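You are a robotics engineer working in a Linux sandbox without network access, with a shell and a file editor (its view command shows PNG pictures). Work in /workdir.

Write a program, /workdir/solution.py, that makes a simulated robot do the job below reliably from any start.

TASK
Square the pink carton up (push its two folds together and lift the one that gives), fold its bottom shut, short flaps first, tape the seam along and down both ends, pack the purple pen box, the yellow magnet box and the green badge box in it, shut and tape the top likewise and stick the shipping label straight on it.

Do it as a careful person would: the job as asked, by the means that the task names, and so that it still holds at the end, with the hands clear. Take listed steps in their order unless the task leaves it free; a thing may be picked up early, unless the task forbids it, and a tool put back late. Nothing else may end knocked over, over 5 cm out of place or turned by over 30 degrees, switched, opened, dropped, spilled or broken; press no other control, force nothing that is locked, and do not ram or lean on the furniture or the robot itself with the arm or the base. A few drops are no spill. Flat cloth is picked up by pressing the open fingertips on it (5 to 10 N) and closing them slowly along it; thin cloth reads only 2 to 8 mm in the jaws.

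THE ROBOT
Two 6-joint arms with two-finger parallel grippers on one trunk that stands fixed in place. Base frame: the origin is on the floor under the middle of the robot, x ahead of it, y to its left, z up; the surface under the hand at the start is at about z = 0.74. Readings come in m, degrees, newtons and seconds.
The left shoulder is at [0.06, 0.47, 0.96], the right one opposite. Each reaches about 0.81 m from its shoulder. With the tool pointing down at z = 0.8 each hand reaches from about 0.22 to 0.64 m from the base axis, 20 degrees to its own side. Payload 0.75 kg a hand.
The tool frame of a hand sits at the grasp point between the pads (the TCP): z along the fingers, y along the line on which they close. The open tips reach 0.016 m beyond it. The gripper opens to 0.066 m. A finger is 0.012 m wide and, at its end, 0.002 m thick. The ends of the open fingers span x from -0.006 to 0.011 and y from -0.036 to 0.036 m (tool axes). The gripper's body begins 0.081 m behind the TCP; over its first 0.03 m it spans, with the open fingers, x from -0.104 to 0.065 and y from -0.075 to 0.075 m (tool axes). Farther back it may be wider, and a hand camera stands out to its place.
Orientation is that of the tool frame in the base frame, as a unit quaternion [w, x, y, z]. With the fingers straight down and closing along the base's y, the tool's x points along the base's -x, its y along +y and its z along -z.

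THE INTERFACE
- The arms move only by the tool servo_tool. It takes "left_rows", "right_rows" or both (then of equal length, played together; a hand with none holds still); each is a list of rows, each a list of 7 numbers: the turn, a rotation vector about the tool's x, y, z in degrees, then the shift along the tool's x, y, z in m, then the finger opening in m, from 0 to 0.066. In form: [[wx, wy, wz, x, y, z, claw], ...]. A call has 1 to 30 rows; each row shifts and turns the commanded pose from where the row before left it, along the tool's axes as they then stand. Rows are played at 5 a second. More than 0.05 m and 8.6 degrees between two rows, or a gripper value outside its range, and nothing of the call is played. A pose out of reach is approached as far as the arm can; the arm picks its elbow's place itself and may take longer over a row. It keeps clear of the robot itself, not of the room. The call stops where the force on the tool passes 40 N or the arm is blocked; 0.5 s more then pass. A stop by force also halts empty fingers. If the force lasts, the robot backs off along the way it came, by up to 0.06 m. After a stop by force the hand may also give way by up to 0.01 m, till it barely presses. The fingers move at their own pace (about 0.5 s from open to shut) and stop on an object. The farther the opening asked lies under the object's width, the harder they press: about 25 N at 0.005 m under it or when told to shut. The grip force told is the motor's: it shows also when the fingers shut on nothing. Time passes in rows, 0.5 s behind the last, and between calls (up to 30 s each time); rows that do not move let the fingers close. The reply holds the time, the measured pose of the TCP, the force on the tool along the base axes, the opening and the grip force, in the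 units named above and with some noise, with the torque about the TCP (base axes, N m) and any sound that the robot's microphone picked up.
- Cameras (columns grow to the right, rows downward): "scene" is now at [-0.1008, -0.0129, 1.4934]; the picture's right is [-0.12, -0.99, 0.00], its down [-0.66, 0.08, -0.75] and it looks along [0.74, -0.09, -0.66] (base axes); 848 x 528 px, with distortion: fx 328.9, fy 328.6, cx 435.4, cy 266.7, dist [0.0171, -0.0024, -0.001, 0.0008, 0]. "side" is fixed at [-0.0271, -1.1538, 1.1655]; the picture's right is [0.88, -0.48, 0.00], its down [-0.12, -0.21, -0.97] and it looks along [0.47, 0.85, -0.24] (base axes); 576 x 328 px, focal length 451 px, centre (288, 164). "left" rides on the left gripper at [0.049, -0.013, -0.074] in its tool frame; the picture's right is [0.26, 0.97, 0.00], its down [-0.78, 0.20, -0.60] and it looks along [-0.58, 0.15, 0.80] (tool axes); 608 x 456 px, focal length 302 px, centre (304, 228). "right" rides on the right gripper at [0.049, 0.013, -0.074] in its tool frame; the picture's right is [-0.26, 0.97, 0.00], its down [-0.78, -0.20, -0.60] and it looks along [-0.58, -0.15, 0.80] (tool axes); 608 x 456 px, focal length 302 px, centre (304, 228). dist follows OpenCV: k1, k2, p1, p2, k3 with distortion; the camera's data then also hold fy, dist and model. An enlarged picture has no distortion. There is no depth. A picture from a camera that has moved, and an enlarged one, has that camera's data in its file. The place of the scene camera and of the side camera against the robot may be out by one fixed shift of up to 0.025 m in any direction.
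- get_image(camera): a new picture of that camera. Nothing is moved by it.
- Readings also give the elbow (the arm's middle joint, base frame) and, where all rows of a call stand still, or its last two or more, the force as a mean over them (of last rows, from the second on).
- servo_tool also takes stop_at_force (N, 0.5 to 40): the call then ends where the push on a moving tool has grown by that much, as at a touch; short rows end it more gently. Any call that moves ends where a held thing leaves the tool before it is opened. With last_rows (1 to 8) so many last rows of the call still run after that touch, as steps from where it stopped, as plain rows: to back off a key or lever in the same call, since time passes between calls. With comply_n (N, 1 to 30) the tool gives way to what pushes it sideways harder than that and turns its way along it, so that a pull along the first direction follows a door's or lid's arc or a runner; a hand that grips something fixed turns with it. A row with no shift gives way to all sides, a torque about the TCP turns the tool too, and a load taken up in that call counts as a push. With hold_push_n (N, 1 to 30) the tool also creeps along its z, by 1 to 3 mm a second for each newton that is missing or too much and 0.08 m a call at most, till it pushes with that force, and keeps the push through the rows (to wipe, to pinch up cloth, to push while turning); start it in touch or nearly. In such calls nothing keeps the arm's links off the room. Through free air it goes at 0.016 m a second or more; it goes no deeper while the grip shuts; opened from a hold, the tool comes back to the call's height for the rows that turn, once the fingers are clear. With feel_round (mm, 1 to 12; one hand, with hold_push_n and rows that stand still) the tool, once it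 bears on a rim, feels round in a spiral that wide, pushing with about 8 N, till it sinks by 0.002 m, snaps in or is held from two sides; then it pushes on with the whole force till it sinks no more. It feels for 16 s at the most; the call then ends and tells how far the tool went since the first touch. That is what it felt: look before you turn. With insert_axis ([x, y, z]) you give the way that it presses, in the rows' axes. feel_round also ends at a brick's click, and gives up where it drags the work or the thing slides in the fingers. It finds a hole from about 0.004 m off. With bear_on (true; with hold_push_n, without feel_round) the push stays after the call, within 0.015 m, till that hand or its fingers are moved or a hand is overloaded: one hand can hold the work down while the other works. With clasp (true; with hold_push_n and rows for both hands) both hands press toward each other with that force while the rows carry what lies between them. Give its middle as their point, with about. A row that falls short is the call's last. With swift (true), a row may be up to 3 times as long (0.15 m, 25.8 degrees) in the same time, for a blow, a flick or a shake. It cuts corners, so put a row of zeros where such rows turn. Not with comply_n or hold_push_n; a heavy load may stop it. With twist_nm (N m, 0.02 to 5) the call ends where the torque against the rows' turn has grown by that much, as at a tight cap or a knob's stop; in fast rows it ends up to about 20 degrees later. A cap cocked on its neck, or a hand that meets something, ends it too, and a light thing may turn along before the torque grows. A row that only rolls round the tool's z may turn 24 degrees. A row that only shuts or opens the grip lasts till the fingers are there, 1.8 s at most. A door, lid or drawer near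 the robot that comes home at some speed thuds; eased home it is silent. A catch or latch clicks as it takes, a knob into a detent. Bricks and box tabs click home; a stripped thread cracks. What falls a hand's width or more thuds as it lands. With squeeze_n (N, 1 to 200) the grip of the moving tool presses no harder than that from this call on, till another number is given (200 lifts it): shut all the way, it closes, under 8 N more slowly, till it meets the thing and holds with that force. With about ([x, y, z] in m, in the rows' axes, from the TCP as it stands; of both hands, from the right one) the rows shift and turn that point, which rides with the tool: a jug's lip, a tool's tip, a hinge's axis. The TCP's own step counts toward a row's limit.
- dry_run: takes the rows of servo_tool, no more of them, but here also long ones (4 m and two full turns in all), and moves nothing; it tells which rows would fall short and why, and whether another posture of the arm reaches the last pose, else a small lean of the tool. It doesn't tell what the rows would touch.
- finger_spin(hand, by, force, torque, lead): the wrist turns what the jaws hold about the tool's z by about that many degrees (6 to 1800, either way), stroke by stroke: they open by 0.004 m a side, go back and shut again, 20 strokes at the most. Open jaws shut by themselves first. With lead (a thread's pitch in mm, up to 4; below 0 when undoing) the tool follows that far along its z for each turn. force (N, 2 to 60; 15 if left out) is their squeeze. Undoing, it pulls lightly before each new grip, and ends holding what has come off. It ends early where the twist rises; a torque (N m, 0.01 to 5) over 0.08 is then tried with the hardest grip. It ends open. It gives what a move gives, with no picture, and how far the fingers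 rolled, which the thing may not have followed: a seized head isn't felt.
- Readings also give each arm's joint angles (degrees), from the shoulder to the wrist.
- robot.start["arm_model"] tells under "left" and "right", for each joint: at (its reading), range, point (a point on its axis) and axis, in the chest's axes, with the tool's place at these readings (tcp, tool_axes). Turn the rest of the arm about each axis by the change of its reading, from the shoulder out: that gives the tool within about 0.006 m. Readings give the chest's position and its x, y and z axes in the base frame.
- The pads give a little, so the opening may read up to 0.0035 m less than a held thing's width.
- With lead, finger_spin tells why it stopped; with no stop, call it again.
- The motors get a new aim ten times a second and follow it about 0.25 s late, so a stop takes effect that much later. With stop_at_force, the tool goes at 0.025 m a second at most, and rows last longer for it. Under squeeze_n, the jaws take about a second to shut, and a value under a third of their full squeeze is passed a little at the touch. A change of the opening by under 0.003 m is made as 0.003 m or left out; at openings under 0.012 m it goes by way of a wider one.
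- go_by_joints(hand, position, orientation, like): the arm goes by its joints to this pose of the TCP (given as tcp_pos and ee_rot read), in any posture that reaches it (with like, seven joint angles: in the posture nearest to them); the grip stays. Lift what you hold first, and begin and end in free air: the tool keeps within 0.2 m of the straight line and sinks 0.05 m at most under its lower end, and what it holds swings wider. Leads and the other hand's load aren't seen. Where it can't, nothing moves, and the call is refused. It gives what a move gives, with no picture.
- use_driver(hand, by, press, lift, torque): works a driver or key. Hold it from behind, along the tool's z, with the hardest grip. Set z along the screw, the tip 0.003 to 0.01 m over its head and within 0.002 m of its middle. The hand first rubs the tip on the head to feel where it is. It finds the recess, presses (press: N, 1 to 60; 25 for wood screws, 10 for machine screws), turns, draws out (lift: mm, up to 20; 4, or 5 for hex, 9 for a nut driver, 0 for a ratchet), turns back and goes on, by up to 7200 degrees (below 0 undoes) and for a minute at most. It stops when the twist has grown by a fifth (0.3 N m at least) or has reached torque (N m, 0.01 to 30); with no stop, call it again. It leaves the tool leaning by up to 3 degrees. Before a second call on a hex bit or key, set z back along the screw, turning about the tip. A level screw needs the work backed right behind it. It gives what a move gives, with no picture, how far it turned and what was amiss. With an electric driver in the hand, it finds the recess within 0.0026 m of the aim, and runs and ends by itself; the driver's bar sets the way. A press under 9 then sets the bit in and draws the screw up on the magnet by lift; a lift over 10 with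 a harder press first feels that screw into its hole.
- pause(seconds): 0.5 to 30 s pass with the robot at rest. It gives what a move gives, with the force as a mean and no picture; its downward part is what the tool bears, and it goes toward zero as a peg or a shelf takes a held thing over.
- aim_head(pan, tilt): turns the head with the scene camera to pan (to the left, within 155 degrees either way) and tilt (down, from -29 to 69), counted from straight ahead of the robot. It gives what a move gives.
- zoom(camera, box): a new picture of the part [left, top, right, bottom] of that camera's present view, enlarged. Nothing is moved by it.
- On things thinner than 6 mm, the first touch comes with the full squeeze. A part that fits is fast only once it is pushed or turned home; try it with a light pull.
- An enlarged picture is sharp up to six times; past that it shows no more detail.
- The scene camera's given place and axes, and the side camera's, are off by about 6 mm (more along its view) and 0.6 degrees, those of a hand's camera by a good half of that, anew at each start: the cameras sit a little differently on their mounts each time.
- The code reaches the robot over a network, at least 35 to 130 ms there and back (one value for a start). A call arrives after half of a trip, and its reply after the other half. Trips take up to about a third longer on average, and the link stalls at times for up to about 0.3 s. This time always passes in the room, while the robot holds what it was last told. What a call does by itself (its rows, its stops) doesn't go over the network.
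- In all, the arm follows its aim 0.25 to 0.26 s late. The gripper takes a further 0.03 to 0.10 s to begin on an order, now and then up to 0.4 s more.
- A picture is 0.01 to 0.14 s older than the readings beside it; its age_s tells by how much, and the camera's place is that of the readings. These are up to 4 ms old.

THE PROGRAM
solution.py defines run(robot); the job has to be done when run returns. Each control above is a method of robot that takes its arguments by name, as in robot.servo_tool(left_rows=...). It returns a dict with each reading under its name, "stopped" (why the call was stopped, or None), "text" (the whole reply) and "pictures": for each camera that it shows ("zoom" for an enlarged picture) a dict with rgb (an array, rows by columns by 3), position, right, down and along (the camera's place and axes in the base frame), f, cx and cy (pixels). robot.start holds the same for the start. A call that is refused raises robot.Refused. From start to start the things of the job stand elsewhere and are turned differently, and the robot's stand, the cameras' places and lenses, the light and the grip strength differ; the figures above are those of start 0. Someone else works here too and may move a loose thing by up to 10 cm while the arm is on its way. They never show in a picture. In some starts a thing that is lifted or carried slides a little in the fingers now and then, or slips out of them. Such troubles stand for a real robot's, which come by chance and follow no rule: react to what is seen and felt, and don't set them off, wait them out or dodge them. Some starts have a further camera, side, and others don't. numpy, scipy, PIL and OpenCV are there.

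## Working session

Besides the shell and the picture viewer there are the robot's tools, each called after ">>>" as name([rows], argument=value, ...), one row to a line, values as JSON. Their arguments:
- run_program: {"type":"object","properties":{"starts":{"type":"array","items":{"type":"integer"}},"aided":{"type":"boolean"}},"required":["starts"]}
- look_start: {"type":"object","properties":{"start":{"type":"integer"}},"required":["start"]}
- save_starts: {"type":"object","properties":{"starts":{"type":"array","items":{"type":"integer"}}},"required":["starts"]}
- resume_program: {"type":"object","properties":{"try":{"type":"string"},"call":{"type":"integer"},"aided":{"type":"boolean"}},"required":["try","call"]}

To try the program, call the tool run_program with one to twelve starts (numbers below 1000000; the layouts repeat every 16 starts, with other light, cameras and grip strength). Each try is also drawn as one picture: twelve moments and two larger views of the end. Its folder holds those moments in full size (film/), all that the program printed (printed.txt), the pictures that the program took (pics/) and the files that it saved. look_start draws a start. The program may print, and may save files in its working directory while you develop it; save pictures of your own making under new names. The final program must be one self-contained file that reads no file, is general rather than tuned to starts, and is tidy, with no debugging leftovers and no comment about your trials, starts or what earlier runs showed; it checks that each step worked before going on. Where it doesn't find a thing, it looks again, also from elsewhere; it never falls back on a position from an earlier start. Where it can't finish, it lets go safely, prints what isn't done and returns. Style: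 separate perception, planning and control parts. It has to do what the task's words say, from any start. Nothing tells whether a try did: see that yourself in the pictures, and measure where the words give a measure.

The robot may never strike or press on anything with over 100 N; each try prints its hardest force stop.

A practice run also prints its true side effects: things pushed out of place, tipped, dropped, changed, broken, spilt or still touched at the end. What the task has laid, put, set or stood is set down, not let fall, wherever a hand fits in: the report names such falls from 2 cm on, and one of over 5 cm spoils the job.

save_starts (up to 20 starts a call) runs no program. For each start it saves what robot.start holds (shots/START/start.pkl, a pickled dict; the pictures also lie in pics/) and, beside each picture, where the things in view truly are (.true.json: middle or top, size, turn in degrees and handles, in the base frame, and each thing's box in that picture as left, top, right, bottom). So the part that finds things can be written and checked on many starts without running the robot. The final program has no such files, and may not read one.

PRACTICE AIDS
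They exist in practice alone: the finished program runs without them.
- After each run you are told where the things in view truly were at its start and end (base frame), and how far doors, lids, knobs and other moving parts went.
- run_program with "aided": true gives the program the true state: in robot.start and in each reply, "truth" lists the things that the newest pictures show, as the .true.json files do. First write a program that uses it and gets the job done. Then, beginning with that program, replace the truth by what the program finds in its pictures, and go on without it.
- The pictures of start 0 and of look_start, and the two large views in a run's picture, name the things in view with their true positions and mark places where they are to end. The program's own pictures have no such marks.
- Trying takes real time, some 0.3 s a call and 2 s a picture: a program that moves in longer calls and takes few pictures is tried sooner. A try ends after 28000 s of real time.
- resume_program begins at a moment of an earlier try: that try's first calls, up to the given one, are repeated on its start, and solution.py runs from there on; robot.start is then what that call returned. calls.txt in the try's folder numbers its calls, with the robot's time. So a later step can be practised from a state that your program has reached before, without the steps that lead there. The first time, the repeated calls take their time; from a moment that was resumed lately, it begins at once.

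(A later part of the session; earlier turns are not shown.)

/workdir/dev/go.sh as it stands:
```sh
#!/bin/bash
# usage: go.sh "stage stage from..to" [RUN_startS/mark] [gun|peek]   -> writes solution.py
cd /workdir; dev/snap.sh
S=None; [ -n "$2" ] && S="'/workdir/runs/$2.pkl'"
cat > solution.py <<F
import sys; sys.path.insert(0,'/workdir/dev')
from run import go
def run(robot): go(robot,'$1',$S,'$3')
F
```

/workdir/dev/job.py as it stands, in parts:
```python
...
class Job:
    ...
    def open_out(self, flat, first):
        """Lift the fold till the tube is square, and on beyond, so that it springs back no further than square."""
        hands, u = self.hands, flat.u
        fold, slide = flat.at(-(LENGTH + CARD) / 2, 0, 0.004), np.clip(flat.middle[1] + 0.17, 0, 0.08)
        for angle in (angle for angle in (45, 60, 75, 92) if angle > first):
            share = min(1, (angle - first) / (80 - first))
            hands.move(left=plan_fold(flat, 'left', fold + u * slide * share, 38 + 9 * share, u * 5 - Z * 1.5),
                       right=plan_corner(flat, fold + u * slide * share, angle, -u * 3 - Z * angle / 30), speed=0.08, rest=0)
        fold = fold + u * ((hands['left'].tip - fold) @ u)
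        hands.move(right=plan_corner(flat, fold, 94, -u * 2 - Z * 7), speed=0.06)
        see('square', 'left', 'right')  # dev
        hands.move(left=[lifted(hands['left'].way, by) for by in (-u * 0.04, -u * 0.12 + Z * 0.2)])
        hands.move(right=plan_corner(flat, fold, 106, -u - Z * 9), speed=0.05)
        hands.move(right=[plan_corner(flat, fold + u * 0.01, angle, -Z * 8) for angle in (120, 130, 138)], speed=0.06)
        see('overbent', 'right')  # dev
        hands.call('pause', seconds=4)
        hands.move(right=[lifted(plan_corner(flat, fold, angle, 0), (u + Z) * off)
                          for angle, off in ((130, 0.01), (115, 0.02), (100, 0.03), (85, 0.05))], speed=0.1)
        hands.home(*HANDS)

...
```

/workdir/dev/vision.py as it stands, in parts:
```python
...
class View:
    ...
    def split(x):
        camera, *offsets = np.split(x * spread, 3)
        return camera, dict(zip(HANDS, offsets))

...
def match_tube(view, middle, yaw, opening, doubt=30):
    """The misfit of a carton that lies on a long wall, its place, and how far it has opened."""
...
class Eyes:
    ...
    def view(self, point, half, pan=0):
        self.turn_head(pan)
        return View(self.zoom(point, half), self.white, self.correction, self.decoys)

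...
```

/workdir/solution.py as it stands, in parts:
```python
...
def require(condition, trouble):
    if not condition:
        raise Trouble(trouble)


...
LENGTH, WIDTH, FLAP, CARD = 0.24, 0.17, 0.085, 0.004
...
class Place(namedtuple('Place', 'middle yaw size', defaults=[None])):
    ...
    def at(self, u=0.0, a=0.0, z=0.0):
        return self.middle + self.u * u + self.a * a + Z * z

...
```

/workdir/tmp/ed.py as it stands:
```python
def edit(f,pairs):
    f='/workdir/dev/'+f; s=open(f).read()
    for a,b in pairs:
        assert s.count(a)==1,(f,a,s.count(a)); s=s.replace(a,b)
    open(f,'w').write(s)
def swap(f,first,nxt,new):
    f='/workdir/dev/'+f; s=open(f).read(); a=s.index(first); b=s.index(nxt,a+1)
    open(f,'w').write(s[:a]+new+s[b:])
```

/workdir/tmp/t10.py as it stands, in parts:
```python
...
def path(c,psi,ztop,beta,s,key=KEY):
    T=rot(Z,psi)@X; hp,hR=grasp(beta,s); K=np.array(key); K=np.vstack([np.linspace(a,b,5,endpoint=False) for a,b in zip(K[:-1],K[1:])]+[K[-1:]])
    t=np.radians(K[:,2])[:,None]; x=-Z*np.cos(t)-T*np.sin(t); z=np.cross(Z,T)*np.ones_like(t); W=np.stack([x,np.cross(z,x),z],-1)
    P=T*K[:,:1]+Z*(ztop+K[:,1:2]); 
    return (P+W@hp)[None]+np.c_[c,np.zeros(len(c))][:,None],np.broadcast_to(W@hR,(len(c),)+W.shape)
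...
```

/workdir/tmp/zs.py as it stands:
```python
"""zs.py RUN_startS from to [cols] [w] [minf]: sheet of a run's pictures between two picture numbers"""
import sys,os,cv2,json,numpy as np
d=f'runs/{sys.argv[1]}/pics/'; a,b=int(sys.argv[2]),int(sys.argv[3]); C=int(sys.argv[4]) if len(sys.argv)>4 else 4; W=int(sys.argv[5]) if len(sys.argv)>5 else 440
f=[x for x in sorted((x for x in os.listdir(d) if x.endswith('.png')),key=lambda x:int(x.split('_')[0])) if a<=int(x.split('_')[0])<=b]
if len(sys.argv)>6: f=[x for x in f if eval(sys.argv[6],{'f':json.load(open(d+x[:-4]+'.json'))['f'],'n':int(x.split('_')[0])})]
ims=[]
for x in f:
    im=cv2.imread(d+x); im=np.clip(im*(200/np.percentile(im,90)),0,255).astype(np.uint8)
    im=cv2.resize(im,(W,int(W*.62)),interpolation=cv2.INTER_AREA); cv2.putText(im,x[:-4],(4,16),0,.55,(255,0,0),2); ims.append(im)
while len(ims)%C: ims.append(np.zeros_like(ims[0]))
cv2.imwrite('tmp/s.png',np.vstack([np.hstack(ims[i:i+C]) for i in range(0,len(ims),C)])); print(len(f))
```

View /workdir/tmp/s1.png

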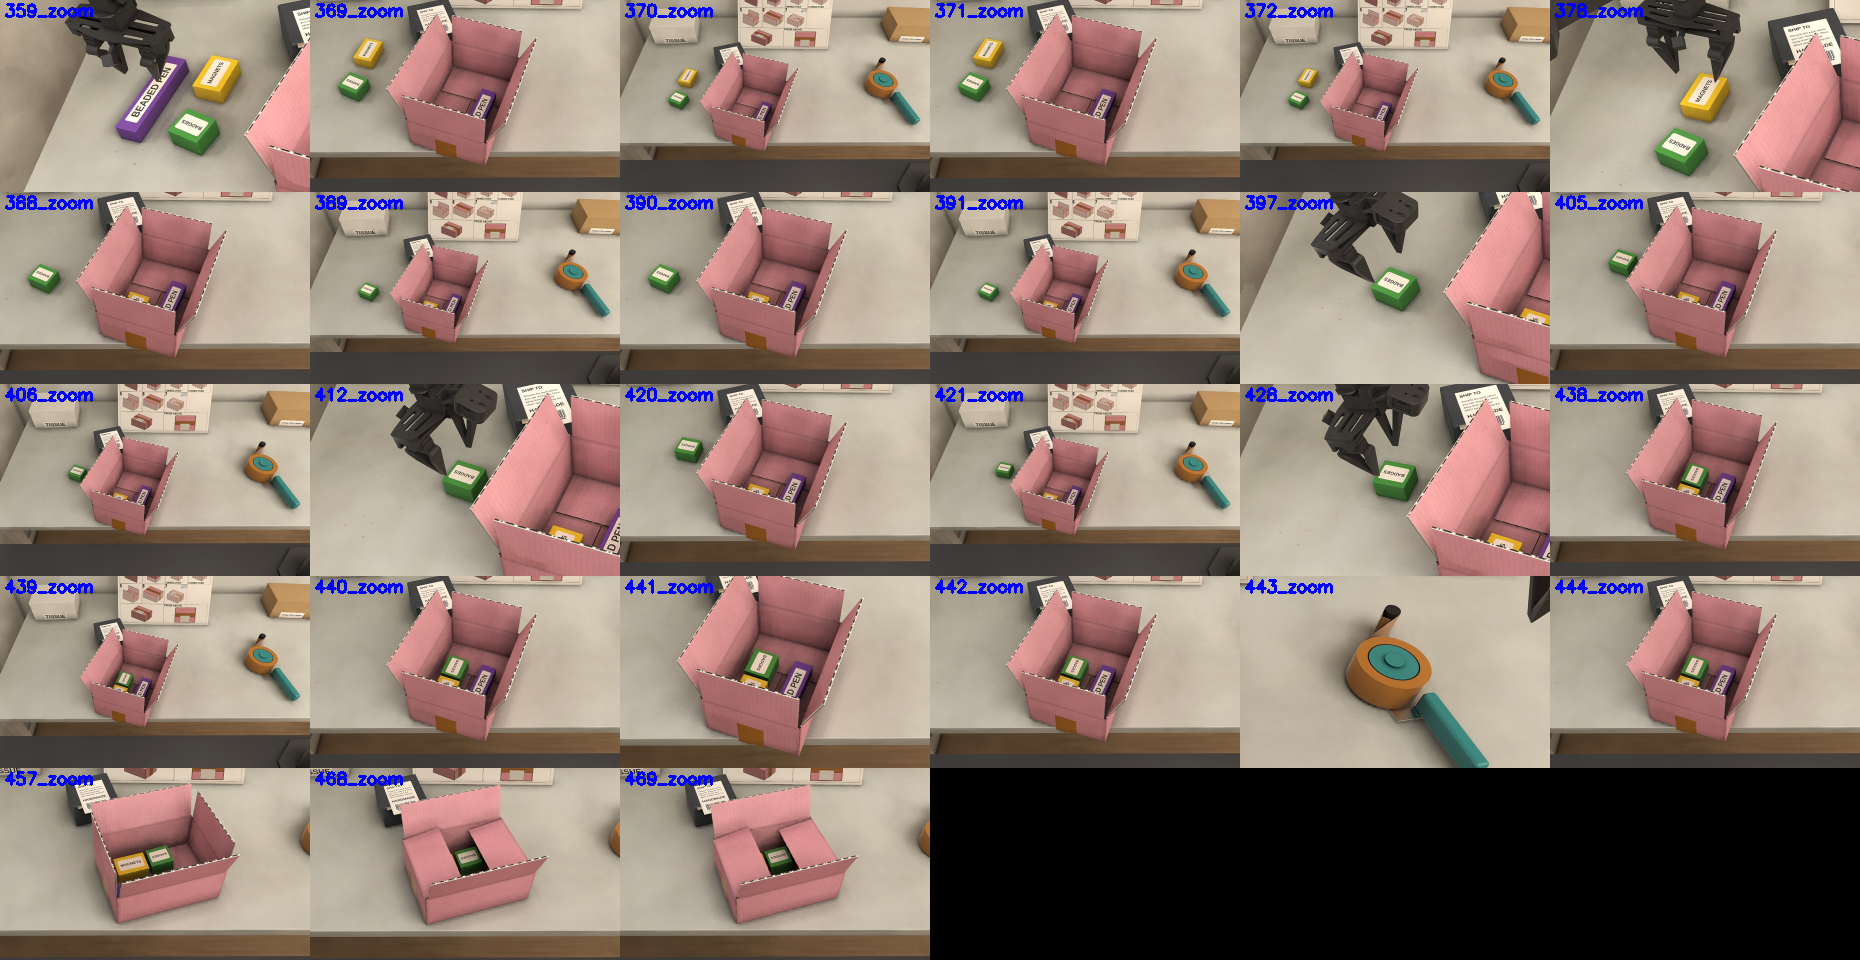

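View /workdir/tmp/s2.png

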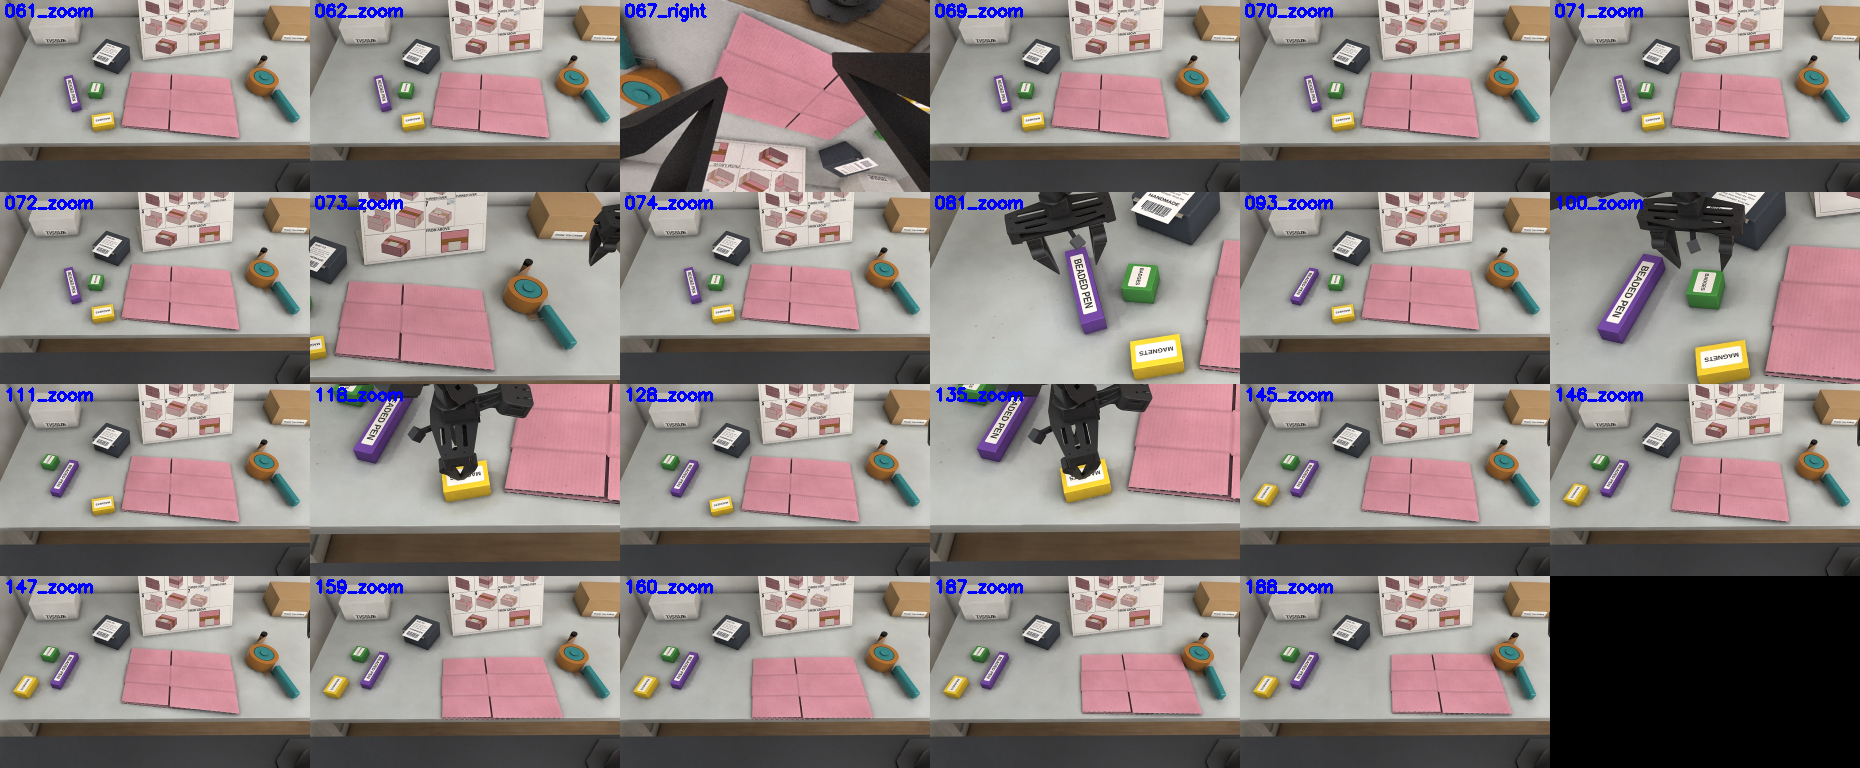

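```bash
cd /workdir; sed -n 128,235p runs/150_start139/calls.txt | awk '{printf "%s:%s:%s  ",$1,$2,substr($4,1,5)} END{print ""}'; python3 tmp/zs.py 150_start139 159 290 4 470; grep -n "gun Place" runs/*_start{11,27,43,59,75,91}/log.txt 2>/dev/null | cut -c1-40,130-260 | head -5; ls runs/150_start139/film
```

```text
128:160.4:servo  129:161.4:servo  130:163.8:servo  131:166.9:servo  132:168.9:servo  133:171.0:go_by  134:172.6:go_by  135:172.8:zoom  136:173.2:zoom  137:175.4:go_by  138:177.2:go_by  139:178.3:servo  140:179.3:servo  141:180.8:servo  142:181.8:servo  143:183.2:servo  144:184.9:servo  145:187.1:servo  146:188.3:servo  147:189.7:servo  148:191.1:servo  149:192.1:servo  150:193.4:servo  151:194.8:servo  152:197.8:servo  153:199.4:servo  154:202.1:servo  155:206.7:pause  156:210.3:servo  157:212.2:go_by  158:214.7:go_by  159:214.8:zoom  160:215.2:zoom  161:217.7:go_by  162:219.3:go_by  163:220.4:servo  164:221.4:servo  165:223.8:servo  166:226.9:servo  167:228.9:servo  168:231.0:go_by  169:232.6:go_by  170:232.8:zoom  171:233.1:zoom  172:235.2:go_by  173:237.1:go_by  174:238.1:servo  175:239.2:servo  176:240.6:servo  177:241.6:servo  178:242.8:servo  179:244.5:servo  180:246.8:servo  181:248.1:servo  182:249.1:servo  183:250.1:servo  184:251.1:servo  185:252.1:servo  186:253.2:servo  187:254.2:servo  188:255.2:servo  189:256.2:servo  190:257.3:servo  191:258.7:servo  192:260.0:servo  193:261.0:servo  194:262.3:servo  195:263.7:servo  196:266.8:servo  197:268.4:servo  198:271.0:servo  199:275.6:pause  200:279.2:servo  201:281.2:go_by  202:283.6:go_by  203:283.8:zoom  204:286.8:go_by  205:287.8:servo  206:288.9:servo  207:290.3:servo  208:291.3:servo  209:292.9:servo  210:297.7:servo  211:302.8:servo  212:304.4:servo  213:305.4:servo  214:307.0:servo  215:308.8:go_by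  216:309.0:zoom  217:309.6:zoom  218:310.1:zoom  219:310.4:zoom  220:310.8:zoom  221:311.3:zoom  222:312.7:servo  223:314.3:go_by  224:315.3:servo  225:316.3:servo  226:317.7:servo  227:318.8:servo  228:320.4:servo  229:324.2:servo  230:325.2:servo  231:326.6:servo  232:328.4:servo  233:329.7:servo  234:334.0:servo  235:335.4:go_by  
16
runs/115_start43/log.txt:9:   front 0.4 lace(middle=array([ 0.647, -0.544,  0.769]), yaw=8.996495862732514, size=None)
runs/116_start43/log.txt:9:   front 0.4 Place(middle=array([ 0.646, -0.544,  0.769]), yaw=9.276126457905637, size=None)
runs/123_start43/log.txt:9:   front 0.4 Place(middle=array([ 0.646, -0.546,  0.769]), yaw=8.678413523272443, size=None)
runs/125_start59/log.txt:9:   front 0.4 Place(middle=array([ 0.645, -0.546,  0.769]), yaw=8.268956639468058, size=None)
runs/129_start75/log.txt:9:   front 0.4 Place(middle=array([ 0.647, -0.544,  0.769]), yaw=9.040038569300496, size=None)
00_0s.png
01_36s.png
02_86s.png
03_122s.png
04_177s.png
05_276s.png
06_404s.png
07_620s.png
08_725s.png
09_874s.png
10_1080s.png
11_1261s.png
```

View /workdir/tmp/s.png

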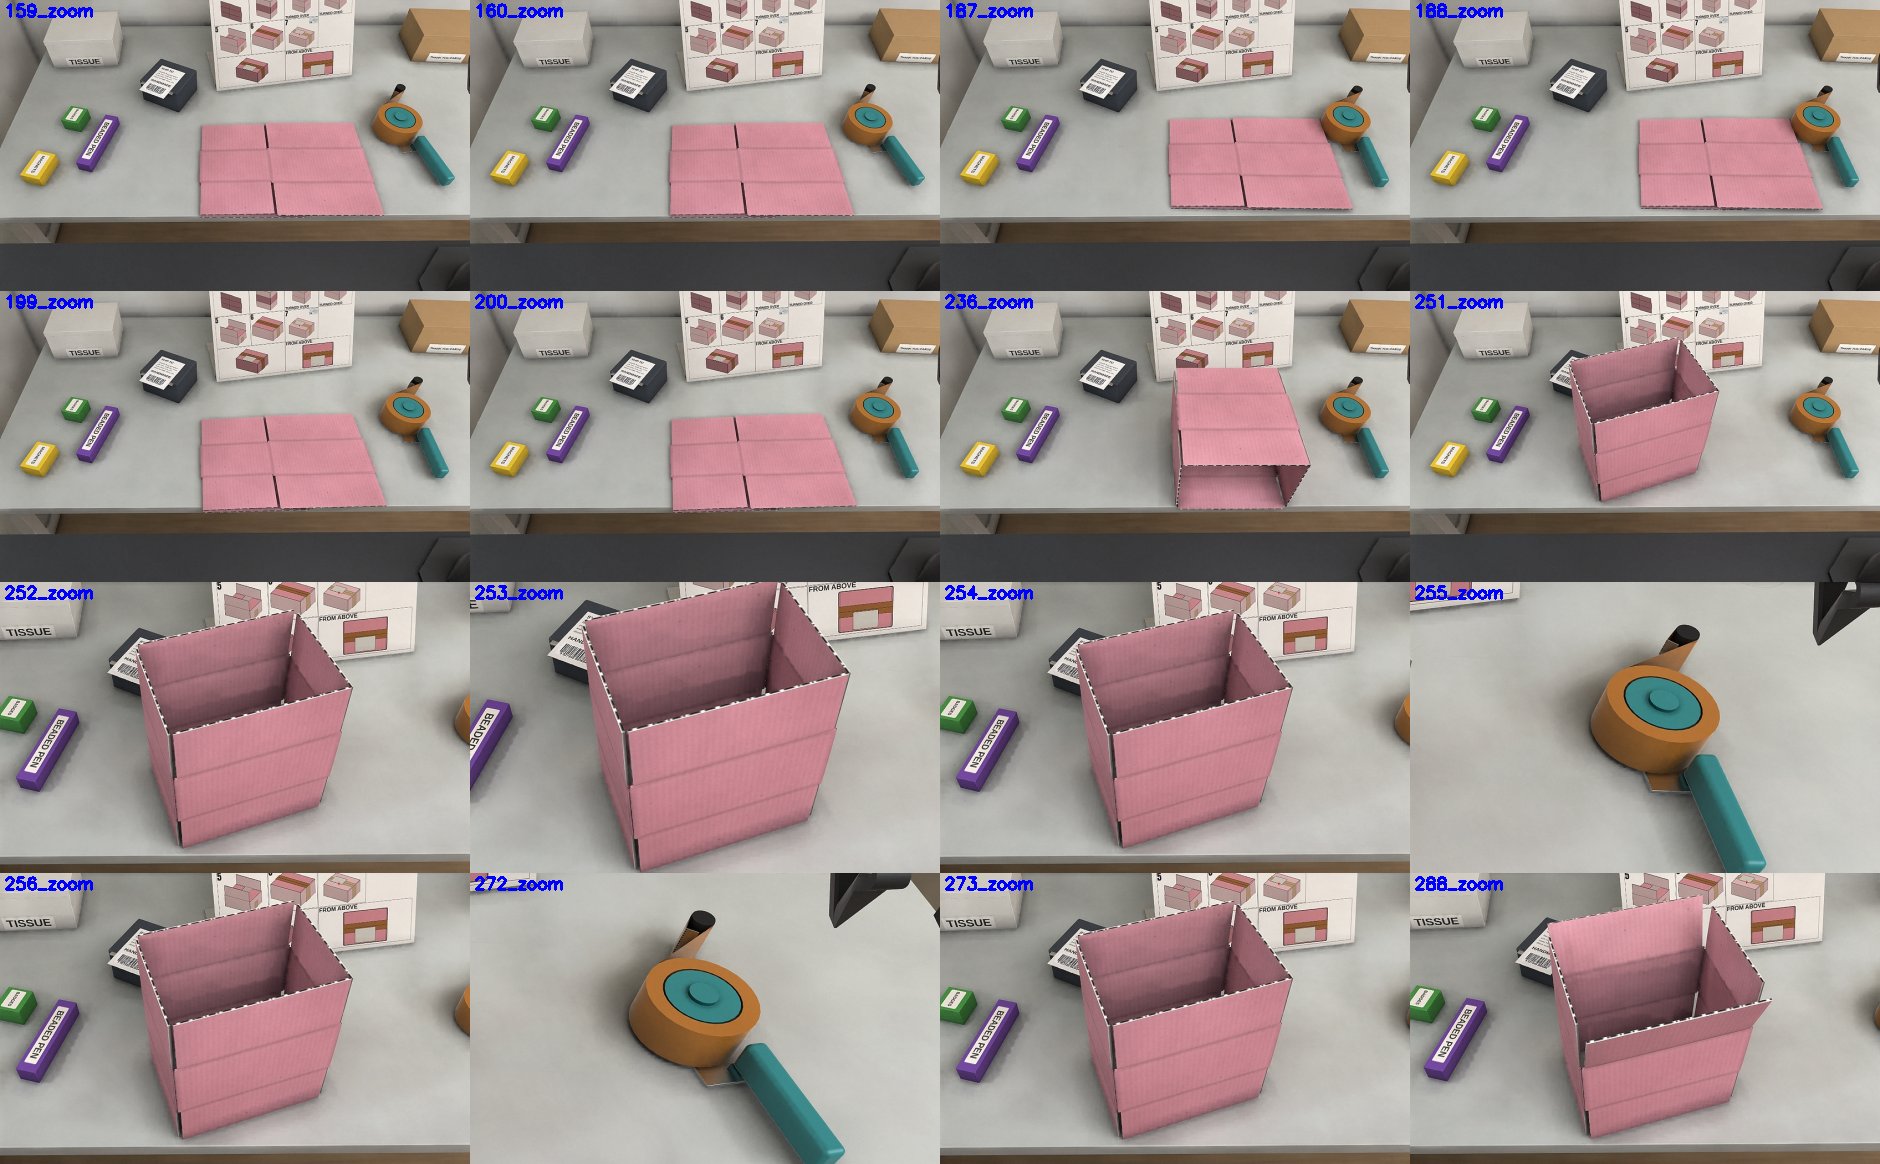

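```bash
cd /workdir
for d in runs/{138,139,144,148,150}_start*; do python3 - $d <<'E'
import sys
L=[l.split() for l in open(sys.argv[1]+'/calls.txt') if l[0].isdigit()]
n=0
for a,b in zip(L,L[1:]):
    if b[3]=='pause':
        dt=float(b[1])-float(a[1])
        if dt>20: break
        n+=1
if n!=1: print(sys.argv[1],n)
E
done; sed -n 1,235p dev/vision.py
```

```text
runs/144_start116 0
runs/150_start139 2
from plan import *

from scipy.ndimage import binary_fill_holes
from scipy.optimize import least_squares

# -------------------------------------------------------------- perception

POINT = np.array([0.003, 0, TIP])    # the middle of the shut fingers' ends, in the tool's axes
COLOURS = {'pink': (350, 21, 0.17), 'purple': (269, 24, 0.22), 'yellow': (48, 9, 0.3), 'green': (116, 30, 0.22),
           'orange': (28, 10, 0.5), 'teal': (183, 16, 0.33)}    # hue, its spread, least saturation


class Screen(np.ndarray):
    """The corners of a solid that hides those before it in a list."""


class View:
    """A picture with its colours balanced, and the camera that took it."""

    def __init__(self, picture, white, correction=np.zeros(6), decoys=()):
        self.position = picture['position'] + correction[:3]
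        self.axes = turned(correction[3:]) @ np.array([picture['right'], picture['down'], picture['along']])
        self.f, self.centre = picture['f'], np.array([picture['cx'], picture['cy']])
        self.rgb = cv2.GaussianBlur(picture['rgb'].astype(np.float32), (0, 0), 1.0) / np.float32(white)
        hue, saturation, self.value = cv2.split(cv2.cvtColor(self.rgb, cv2.COLOR_RGB2HSV))
        self.masks = {name: (np.abs(wrap(hue - middle)) < spread) & (saturation > least) & (saturation * self.value > 0.06)
                      for name, (middle, spread, least) in COLOURS.items()}
        self.coloured = np.any(list(self.masks.values()), axis=0)
        self.dark = (self.value < 0.45) & ~self.coloured
        self.plain = ~self.coloured & ~self.dark
        self.masks['pink'] &= self.cover(decoys) == 0

    def project(self, points):
        local = (np.asarray(points) - self.position) @ self.axes.T
        return self.centre + self.f * local[..., :2] / np.maximum(local[..., 2:], 0.02)

    def on_level(self, pixels, z):
        """Where the pixels' rays meet the height z."""
        rays = np.c_[(np.asarray(pixels) - self.centre) / self.f, np.ones(len(pixels))] @ self.axes
        return self.position + rays * (z - self.position[2]) / np.minimum(rays[:, 2:], -1e-3)

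    def pixel_size(self, point):
        return (point - self.position) @ self.axes[2] / self.f

    def shows(self, points):
        """Whether the points lie in the picture, and not behind the carton."""
        pixels = np.int32(self.project(points))
        return np.all((pixels >= 0) & (pixels < self.value.shape[::-1])) and not self.masks['pink'][pixels[:, 1], pixels[:, 0]].any()

    def cover(self, solids):
        """The pixels that convex solids take up."""
        canvas = np.zeros(self.value.shape, np.uint8)
        for points in solids:
            cv2.fillConvexPoly(canvas, cv2.convexHull(np.int32(self.project(points) * 16)), int(not isinstance(points, Screen)), shift=4)
        return canvas

    def layer(self, colour, behind=False):
        """Where a colour is seen, and where it would be: the plain background, or that behind, shows round it."""
        _, parts, statistics, _ = cv2.connectedComponentsWithStats(np.uint8(self.masks[colour]))
        areas = np.r_[0, statistics[1:, cv2.CC_STAT_AREA]]
        mask = (areas > areas.max() / 12)[parts]
        tape = self.masks['orange'] & (colour == 'pink')
        enclosed = binary_fill_holes(cv2.morphologyEx(np.uint8(mask | tape), cv2.MORPH_CLOSE, np.ones((9, 9))))
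        return mask, mask | (self.plain | behind) & ~enclosed


def blobs(mask, least=30):
    """The outlines of a mask's parts, the largest first."""
    outlines = cv2.findContours(np.uint8(mask), cv2.RETR_EXTERNAL, cv2.CHAIN_APPROX_NONE)[0]
    return sorted((o[:, 0] for o in outlines if cv2.contourArea(o) > least), key=cv2.contourArea, reverse=True)


def filled_in(outline, shape):
    return cv2.fillConvexPoly(np.zeros(shape, np.uint8), cv2.convexHull(outline), 1) > 0


def rectangle(points):
    """The smallest rectangle round points on one level, with u along its longer side, and its sides."""
    middle, sides, angle = cv2.minAreaRect(np.float32(points[:, :2]))
    return Place(np.r_[middle, points[0, 2]], wrap(angle + 90 * (sides[1] > sides[0]), 180)), sorted(sides, reverse=True)


def fit(view, layers, model, guess, spread, grains):
    """Make the outlines of model(values), a list of solids for each layer, match the picture, from coarse to fine.

    Gives the values, and the share of the model's visible area that does not match.
    """
    guess, spread = np.array(guess, float), np.array(spread, float)
    corners = np.vstack(sum(model(guess), []))
    size, pixels = view.pixel_size(corners.mean(0)), view.project(corners)
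    low = np.maximum(pixels.min(0) - 0.05 / size, 0).astype(int)
    high = np.maximum(pixels.max(0) + 0.05 / size, low + 1).astype(int)
    window = np.s_[low[1]:high[1], low[0]:high[0]]
    seen, known = (np.float32([layer[k][window] for layer in layers]) for k in (0, 1))
    if min(seen.shape[1:]) * size < 0.04:
        return guess, 1.0

    def drawn(x):
        return np.float32([view.cover(solids)[window] for solids in model(guess + x * spread)]) * known

    def residuals(x, grain):
        scale = min(1, size / grain)
        small = [cv2.GaussianBlur(cv2.resize(image, None, fx=scale, fy=scale, interpolation=cv2.INTER_AREA), (0, 0), 1)
                 for image in drawn(x) - seen]
        return np.r_[np.ravel(small) * 0.25 * (grain / 0.002) ** 1.2, x]

    x = np.zeros(len(guess))
    reach = [np.abs(view.project(np.vstack(sum(model(guess + step), []))) - pixels).max() * size for step in np.diag(spread / 10)]
    for grain in grains:
        steps = np.diag(np.minimum(0.05 * grain / np.maximum(reach, 1e-6), 1))
        now = residuals(x, grain)
        for _ in range(8):
            slopes = np.array([(residuals(x + step, grain) - residuals(x - step, grain)) / (2 * step.sum()) for step in steps])
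            change = -np.linalg.solve(slopes @ slopes.T, slopes @ now)
            trials = [(x + change * share, residuals(x + change * share, grain)) for share in (0.4, 1, 2)]
            best, after = min(trials, key=lambda trial: trial[1] @ trial[1])
            if after @ after > 0.998 * (now @ now):
                break
            x, now = best, after
    model_area = drawn(x)
    return guess + x * spread, np.abs(model_area - seen).sum() / max(model_area.sum(), 1)


# the things' shapes as lists of convex solids

def block(middle, axes, size):
    return np.array([middle + axes @ (np.multiply([x, y, z], size) / 2) for x in (-1, 1) for y in (-1, 1) for z in (-1, 1)])


def drum(middle, axes, radius, length):
    return np.array([middle + axes @ (along(angle) * radius + Z * z) for angle in range(0, 360, 15) for z in (-length / 2, length / 2)])


def carton_solids(eye, middle, u, v, shear, flaps, others):
    """A tube and its flaps' faces toward the eye: those at one end stand at the given angles, the others all alike."""
    across, axis, body, faces = u * cosd(shear) + v * sind(shear), np.cross(u, v), [], []
    normal = np.cross(across, axis)
    walls = {'left': (across * WIDTH, v, u, LENGTH, LONG_HINGE), 'right': (-across * WIDTH, -v, u, LENGTH, LONG_HINGE),
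             'far': (u * LENGTH, normal, across, WIDTH, SHORT_HINGE), 'near': (-u * LENGTH, -normal, across, WIDTH, SHORT_HINGE)}
    for name, (offset, out, side, length, hinge) in walls.items():
        for end, angle in ((axis, flaps.get(name, 0)), (-axis, others)):
            crease, outside = middle + (offset + out * CARD) / 2 + end * hinge, out * cosd(angle) + end * sind(angle)
            body += [crease + (out * CARD + side * length * s) / 2 for s in (-1, 1)]
            start = crease + outside * np.sign((eye - crease) @ outside) * CARD / 2
            faces.append(np.array([start + side * s * (length - CARD) / 2 + (end * cosd(angle) - out * sind(angle)) * r
                                   for s in (-1, 1) for r in (-CARD / 2, FLAP)]))
    return [np.array(body)] + faces


def gun_solids(roller, axes):
    """The orange parts, roll and tape, and the teal ones, hub and handle."""
    roll = roller + axes @ GUN_ROLL
    web = np.vstack([drum(roller, axes, ROLLER, 0.048), block(roll + axes @ [-0.009, -0.051, 0], axes, np.array([0, 0, 0.048]))])
    return [[drum(roll, axes, 0.054, 0.048), web],
            [drum(roll, axes, 0.036, 0.05), block(roller + axes @ GUN_HANDLE, axes, np.array([0.12, 0.024, 0.036]))]]


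# finding things in a view

def find_fingertips(view, p, R):
    """The pixel of the shut fingers' point, by the match of their dark wedge; None if it does not stand out."""
    def wedge(length):
        return [[p + R @ [POINT[0] + x * (0.006 + 0.2 * back), y * (0.0012 + 0.33 * back), TIP - back]
                 for back in (0, length) for x in (-1, 1) for y in (-1, 1)]]

    tip = view.project(p + R @ POINT)
    size = view.pixel_size(p)
    inside, band = view.cover(wedge(0.014)), int(0.012 / size) | 1
    outside = cv2.dilate(inside, cv2.getStructuringElement(cv2.MORPH_ELLIPSE, (band, band))) > view.cover(wedge(0.04))
    if not inside.any():
        return None
    x, y, w, h = cv2.boundingRect(np.uint8(outside) | inside)
    template = np.float32(inside / inside.sum() - outside / outside.sum())[y:y + h, x:x + w]
    scores = cv2.matchTemplate(np.clip((0.85 - view.value) / 0.3, 0, 1) * ~view.coloured, template, cv2.TM_CCORR)
    rows, columns = np.indices(scores.shape)
    _, best, _, at = cv2.minMaxLoc(scores * (np.hypot(columns - x, rows - y) * size < 0.08))
    return tip + at - [x, y] if best > 0.68 else None


def calibration(sightings):
    """The camera's shift and turn, and each arm's joint offsets, that bring the fingertips onto their pixels."""
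    spread = np.array([0.015] * 3 + [0.5] * 3 + [1, 0.3, 0.5, 2.5, 2, 0] * 2)

    def split(x):
        camera, *offsets = np.split(x * spread, 3)
        return camera, dict(zip(HANDS, offsets))

    def misses(x):
        camera, offsets = split(x)
        for view, hand, q, pixel in sightings:
            p, R = forward(hand, q + offsets[hand])
            local = turned(camera[3:]) @ view.axes @ (p + R @ POINT - view.position - camera[:3])
            yield local[:2] - (pixel - view.centre) / view.f * local[2]

    while all(sum(hand == sighting[1] for sighting in sightings) >= 5 for hand in HANDS):
        x = least_squares(lambda x: np.r_[np.ravel(list(misses(x))) / 0.001, x], np.zeros(len(spread))).x
        off = np.linalg.norm(list(misses(x)), axis=1)
        if off.max() < 0.003:
            return split(x)
        sightings = sightings[:off.argmax()] + sightings[off.argmax() + 1:]
    return None


def table_white(picture):
    """The colour of the table, which stands for grey: the commonest of the light and pale ones."""
    samples = cv2.resize(np.float32(picture['rgb']), (32, 20), interpolation=cv2.INTER_AREA).reshape(-1, 3) + 1
    samples = samples[samples.max(1) > 0.45 * np.percentile(samples.max(1), 90)]
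    paleness = samples.min(1) / samples.max(1)
    samples = samples[paleness > 0.85 * np.percentile(paleness, 85)]
    looks = np.log(samples) - np.log(samples).mean(1, keepdims=True) * 0.75
    alike = np.abs(looks[:, None] - looks).max(2) < 0.04
    return np.median(samples[alike[alike.sum(1).argmax()]], axis=0)


def find_decoys(view):
    """Generous outlines of whatever is pink behind the work, like drawings of the carton."""
    outlines = [view.on_level(outline, TABLE) for outline in blobs(view.masks['pink'], 10)]
    return [1.3 * points - 0.3 * points.mean(0) for points in outlines if points[:, 0].min() > 0.68]


def find_table_edge(view):
    """How far ahead the table begins."""
    xs = np.arange(0.2, 0.45, 0.002)
    pixels = np.float32(view.project([[[x, y, TABLE] for x in xs] for y in np.linspace(-0.45, 0.4, 40)]))
    grey = cv2.remap(np.float32(view.plain & (view.value > 0.88)), pixels, None, cv2.INTER_NEAREST).mean(0)
    return xs[np.argmax(grey > grey.max() / 2)] if grey.max() > 0.25 else None


def on_table(view, mask, z, depth=0.82):
    """The mask's parts, largest first, as points on a level; those beyond the work's part of the table are left out."""
    for outline in blobs(cv2.morphologyEx(np.uint8(mask), cv2.MORPH_CLOSE, np.ones((3, 3)))):
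        points = view.on_level(outline, z)
        if 0.22 < points[:, 0].mean() < depth and abs(points[:, 1].mean()) < 0.75:
            yield outline, points
```

```bash
cd /workdir; sed -n 235,482p dev/vision.py
```

```text
def find_box(view, name):
    """A box's place and its size as it lies, on its bottom or on a side."""
    length, width, height = BOXES[name]
    pixels = [outline for outline, _ in on_table(view, view.masks[name], TABLE + height / 2)]
    if not pixels:
        return None
    near = [p for p in pixels if np.linalg.norm(p.mean(0) - pixels[0].mean(0)) * view.pixel_size(X / 2 + Z * TABLE) < length]
    whole = filled_in(np.vstack(near), view.value.shape)
    first = rectangle(view.on_level(np.vstack(near), TABLE + height / 2))[0]
    layers, results = [(whole, whole | view.plain)], []
    for k, size in enumerate(([length, width, height], [length, height, width], [width, height, length])):
        for turn in (0, 45, 90, 135) if length < 0.1 else (0,):
            (x, y, yaw), misfit = fit(view, layers, lambda v: [[block([v[0], v[1], TABLE + size[2] / 2], rot(Z, v[2]), size)]],
                                      [*first.middle[:2], first.yaw + turn], [0.02, 0.02, 40], (0.003, 0.001))
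            results.append((misfit + 0.03 * (k > 0), Place(np.array([x, y, TABLE + size[2] / 2]), wrap(yaw, 180), size)))
        if min(misfit for misfit, _ in results) < 0.07:
            break
    misfit, box = min(results, key=lambda result: result[0])
    return box if misfit < 0.25 else None


def find_label(view, ground, z):
    """The bright label that lies level at the height z, within the outline of a mask."""
    for outline, points in on_table(view, ground, z):
        within = filled_in(outline, view.value.shape)
        paper = cv2.morphologyEx(np.uint8(within & view.plain & (view.value > 0.8)), cv2.MORPH_CLOSE, np.ones((5, 5)))
        for inner, points in on_table(view, cv2.morphologyEx(paper, cv2.MORPH_OPEN, np.ones((7, 7))), z):
            first, sides = rectangle(points)
            if abs(sides[0] - LABEL[0]) < 0.025 and abs(sides[1] - LABEL[1]) < 0.03:
                (x, y, yaw), misfit = fit(view, [(cv2.fillPoly(np.zeros_like(paper), [inner], 1), within)],
                                          lambda v: [[block([v[0], v[1], z], rot(Z, v[2]), [*LABEL, 0])]],
                                          [*first.middle[:2], first.yaw], [0.02, 0.02, 20], (0.003, 0.001))
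                if misfit < 0.15:
                    return Place(np.array([x, y, z]), wrap(yaw, 180))
    return None


def find_fed_label(view):
    feeder = cv2.morphologyEx(np.uint8((view.value < 0.62) & ~view.coloured), cv2.MORPH_OPEN, np.ones((3, 3)))
    return find_label(view, feeder, TABLE + FEEDER[2])


def find_lying_gun(view):
    """The roller and the axes of the gun: on its side plate as a rule, but after a fall on any of its sides."""
    level, layers = TABLE + GUN_LEVEL, [view.layer('orange'), view.layer('teal')]
    handle = next((points.mean(0) for _, points in on_table(view, view.masks['teal'], level, 0.95)), None)
    rolls = [points.mean(0) for _, points in on_table(view, view.masks['orange'], level, 0.95) if min(rectangle(points)[1]) > 0.04]
    if handle is None or not rolls:
        return None
    roll = min(rolls, key=lambda roll: np.linalg.norm(roll - handle))

    def matched(rise, turn, yaw):
        resting = rot(Y, -rise) @ rot(X, turn)
        height = TABLE + 0.004 * cosd(turn) ** 2 - np.vstack(sum(gun_solids(np.zeros(3), resting), []))[:, 2].min()

        def pose(v):
            axes = rot(Z, v[2]) @ resting
            return np.r_[v[:2] - (axes @ GUN_ROLL)[:2], height], axes

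        def solids(v):
            roller, axes = pose(v)
            return [layer + [(roller + GUN_PLATE @ axes.T).view(Screen)] * plate_in_front for layer in gun_solids(roller, axes)]

        plate_in_front = int((view.position - roll) @ rot(Z, yaw) @ resting @ Z < -GUN_LEVEL)
        values, misfit = fit(view, layers, solids, [*roll[:2], yaw], [0.03, 0.03, 15], (0.012, 0.005, 0.0015))
        roller, axes = pose(values)
        return misfit + (not view.shows(roller + np.array([GUN_TAIL, GUN_ROLL]) @ axes.T)), (roller, axes)

    results = []
    for more in (0, 25, -25, 180):
        for rise, turn in GUN_RESTS:
            if not any(misfit < 0.25 for misfit, _ in results):
                results.append(matched(rise, turn, heading(roll - handle) - 12 * cosd(turn) + more))
    print('   gun misfit', [round(float(r[0]), 2) for r in results][-6:], np.round(min(results, key=lambda r: r[0])[1][0], 3), np.round(min(results, key=lambda r: r[0])[1][1][2], 1))  # dev
    misfit, gun = min(results, key=lambda result: result[0])
    return gun if misfit < 0.42 else None


def find_held_gun(view, carton, hold, p, R, push):
    """How the gun sits in a tool at p, R: it may have slid, and swung round the line on which the fingers close."""
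    def solids(v):
        return gun_solids(*held_gun(hold.moved(*v), p, R, push))
    (orange, known), teal = (view.layer(colour, view.masks['pink']) for colour in ('orange', 'teal'))
    clear = view.cover([block(carton.at(z=LID - 0.03), rot(Z, carton.yaw), [LENGTH + 0.02, 0.064, 0.06])]) == 0
    match = partial(fit, view, [(orange & clear, known & clear), teal], solids, grains=(0.012, 0.005, 0.002))
    values, misfit = match([0, 0, 0.06], [0.002, 8, 0.03])
    if misfit > 0.4:
        values, misfit = min((match([0, swing, 0.03], [0.02, 15, 0.03]) for swing in (0, -25, 25)), key=lambda result: result[1])
    print('   held', np.round(values * [1000, 1, 1000]), round(misfit, 2))  # dev
    aside, swing, out = values
    return hold.moved(aside, swing, out - GUN_CREEP if out > 0.026 else 0) if misfit < 0.7 else None


def pink_middle(view, z):
    return next((points.mean(0) for _, points in on_table(view, view.masks['pink'], z) if max(rectangle(points)[1]) > 0.15), None)


def match_tube(view, middle, yaw, opening, doubt=30):
    """The misfit of a carton that lies on a long wall, its place, and how far it has opened."""
    def place(v):
        size = (LENGTH + WIDTH * abs(cosd(v[3])), 2 * (LID + FLAP), 2 * CARD + WIDTH * sind(v[3]))
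        return Place(np.array([v[0], v[1], TABLE + size[2] / 2]), v[2], size)
    values, misfit = fit(view, [view.layer('pink')], lambda v: [carton_solids(view.position, place(v).middle, place(v).u, Z, v[3], {}, 0)],
                         [*middle[:2], yaw, opening], [0.05, 0.05, 20, doubt], (0.015, 0.006, 0.002))
    return misfit, place(values), values[3]


def find_tube(view):
    middle, results = pink_middle(view, TABLE + 0.06), []
    if middle is None:
        return None
    for yaw, opening in ((-90, 85), (-90, 15), (-65, 10), (-90, 45), (-65, 85), (-115, 85), (-115, 10), (-40, 85)):
        results.append(match_tube(view, middle, yaw, opening))
        if results[-1][0] < 0.025:
            break
    print('   tube', [(round(float(r[0]), 3), round(r[2])) for r in results])  # dev
    best = min(results, key=lambda result: result[0])
    return best if best[0] < 0.12 else None


def find_carton(view, guess, flaps):
    """The misfit of a carton that stands as high as guess, its place, and the angles of its upper flaps."""
    height, layers, results = guess.middle[2], [view.layer('pink')], []
    spread = [0.03, 0.03, 15, 3 if height > UPRIGHT else 0.3, 12, 12, 12, 12]

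    def solids(v):
        carton = Place(np.array([v[0], v[1], height]), v[2])
        return [carton_solids(view.position, carton.middle, carton.u, carton.a, v[3], dict(zip(flaps, v[4:])), 0 if height > UPRIGHT else 90)]

    middle = pink_middle(view, height)
    if middle is None:
        return None
    for start, turn in [(guess.middle, 0)] + [(middle, turn) for turn in (0, 30, -30, 60, -60, 90)]:
        values, misfit = fit(view, layers, solids, [*start[:2], wrap(guess.yaw + turn + 45, 180) - 45, 90, *flaps.values()], spread, (0.012, 0.005))
        for k in range(4, 8):
            for angle in (-20, 0, 30, 55) + (90,) * (k > 5):
                trial, less = fit(view, layers, solids, np.r_[values[:k], angle, values[k + 1:]], spread, ())
                if less < misfit - 0.005:
                    values, misfit = trial, less
        results.append(fit(view, layers, solids, values, spread, (0.005, 0.002)))
        if results[-1][1] < 0.08:
            break
    values, misfit = min(results, key=lambda result: result[1])
    print('   carton', [round(float(r[1]), 3) for r in results], np.round(values[:2] * 1000), np.round(values[2:]))  # dev
    carton = Place(np.r_[values[:2], height], values[2], (LENGTH + 2 * CARD, WIDTH + 2 * CARD))
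    return (misfit, carton, dict(zip(flaps, np.minimum(values[4:], 95)))) if misfit < 0.12 else None


def find_standing(view, guess, flaps):
    """The place of a carton that stands on its flaps; False if it is lying."""
    standing = find_carton(view, guess, flaps)
    lying = None if standing and standing[0] < 0.03 else find_tube(view)
    if standing and (not lying or standing[0] < lying[0]):
        return standing[1]
    return False if lying else None


def find_packed(view, carton, name):
    """True if the box shows in the carton's mouth; else its place on the table."""
    mouth = view.cover([block(carton.at(z=LID + FLAP / 2), rot(Z, carton.yaw), [LENGTH, WIDTH, FLAP])]) > 0
    inside, area = view.masks[name] & mouth, view.pixel_size(carton.middle) ** 2
    if cv2.morphologyEx(np.uint8(inside), cv2.MORPH_OPEN, np.ones((3, 3))).sum() * area > max(4e-5, view.masks[name].sum() * area / 2):
        return True
    return find_box(view, name)


def taped(view, carton, spots, half):
    """The share of the spots (u, z) that tape crosses within half of the seam's line; it is much less blue than the card."""
    points = [[carton.at(u, a, LID + z) for a in np.arange(-half, half + 0.001, 0.004)] for u, z in spots]
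    red, green, blue = cv2.remap(view.rgb, np.float32(view.project(points)), None, cv2.INTER_LINEAR).T
    print('   tape', ''.join('%x' % min(n, 15) for n in (green - blue > 0.13 * red).sum(0)))  # dev
    return np.mean((green - blue > 0.13 * red).sum(0) >= 7)


def seam_tape(view, carton):
    return taped(view, carton, [(u, 0) for u in np.arange(-0.11, 0.111, 0.004)], 0.018)


def end_is_taped(view, carton, end):
    """Whether the tape runs down the far (1) or the near (-1) end."""
    taped(view, carton, [(end * (LENGTH / 2 + CARD), -down) for down in np.arange(0, 0.1, 0.005)], 0.044)  # dev
    return taped(view, carton, [(end * (LENGTH / 2 + CARD), -down) for down in np.arange(0.014, 0.036, 0.002)], 0.044) > 0.75


def first_found(what, finder, views):
    found = next((found for found in map(finder, views) if found is not None), None)
    require(found is not None, f'the {what} is not to be seen')
    return found


class Eyes:
    """Finds things with the head's camera and, where that fails, from elsewhere."""

    WHOLE = (np.array([0.48, -0.08, TABLE]), 0.38)

    def __init__(self, arms):
        self.arms, self.correction, self.decoys, self.pan = arms, np.zeros(6), [], None

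    def turn_head(self, pan):
        if pan != self.pan:
            self.arms.call('aim_head', pan=pan, tilt=50)
            self.pan, self.overview = pan, self.arms.call('get_image', camera='scene')['pictures']['scene']

    def zoom(self, point, half):
        """A picture that reaches half above and below a point."""
        whole = View(self.overview, 255, self.correction)
        size = np.array(whole.value.shape[::-1])
        reach = size * min(half / whole.pixel_size(point) / size[1], 0.49)
        middle = np.clip(whole.project(point), reach, size - reach)
        return self.arms.call('zoom', camera='scene', box=np.int32([middle - reach, middle + reach]).ravel().tolist())['pictures']['zoom']

    def view(self, point, half, pan=0):
        self.turn_head(pan)
        return View(self.zoom(point, half), self.white, self.correction, self.decoys)

    def hand_view(self, hand):
        arm = self.arms[hand]
        picture, (p, R) = self.arms.call('get_image', camera=hand)['pictures'][hand], forward(hand, arm.q - arm.offset)
        placed = {key: arm.R @ R.T @ picture[key] for key in ('right', 'down', 'along')}
        return View({**picture, **placed, 'position': arm.p + arm.R @ R.T @ (picture['position'] - p)}, table_white(picture))

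    def views(self, point, half):
        yield self.view(point, half)
        yield from (self.view(*self.WHOLE, pan) for pan in (0, 20, -20))
        yield from map(self.hand_view, HANDS)

    def find(self, what, finder, point=WHOLE[0], half=WHOLE[1]):
        return first_found(what, finder, self.views(point, half))

    def balance(self):
        self.turn_head(0)
        self.white = table_white(self.zoom(*self.WHOLE))

    def sighting(self, hand):
        """The view and the pixel of a hand's shut fingertips, with its joints as they read."""
        arm = self.arms[hand]
        view = self.view(arm.tip, 0.11)
        pixel = find_fingertips(view, arm.p, arm.R)
        return [] if pixel is None else [(view, hand, arm.q, pixel)]

    def boxes(self, names):
        view = self.view(*self.WHOLE)
        return {name: find_box(view, name) or self.find(f'{name} box', lambda view: find_box(view, name)) for name in names}

    def carton(self, guess, flaps):
        return self.find('carton', lambda view: find_carton(view, guess, flaps), guess.at(z=0.01), 0.22)[1:]
```

```bash
cd /workdir; cat > tmp/e1.py <<'E'
import sys; sys.path.insert(0,'tmp')
from ed import *
edit('job.py',[('''-u * 3 - Z * angle / 30), speed=0.08, rest=0)
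''','''-u * 3 - Z * angle / 30), speed=0.08, rest=0)
            if angle == 45:
                require(not lies_flat(self.eyes.view(*self.eyes.WHOLE), flat), 'the fold has not risen')
''')])
edit('vision.py',[('''def find_carton(view, guess, flaps):''','''def lies_flat(view, flat):
    """Whether the carton, which the hands partly hide, is seen to be still folded flat."""
    misfit, _, opening = min((match_tube(view, flat.at(WIDTH / 2), flat.yaw, opening) for opening in (5, 45)), key=lambda result: result[0])
    print('   lies flat?', round(float(misfit), 3), round(opening))  # dev
    return misfit < 0.12 and opening < 12


def find_carton(view, guess, flaps):''')])
E
python3 tmp/e1.py; dev/go.sh "..stand_up" ""
```

```text
(no output)
```

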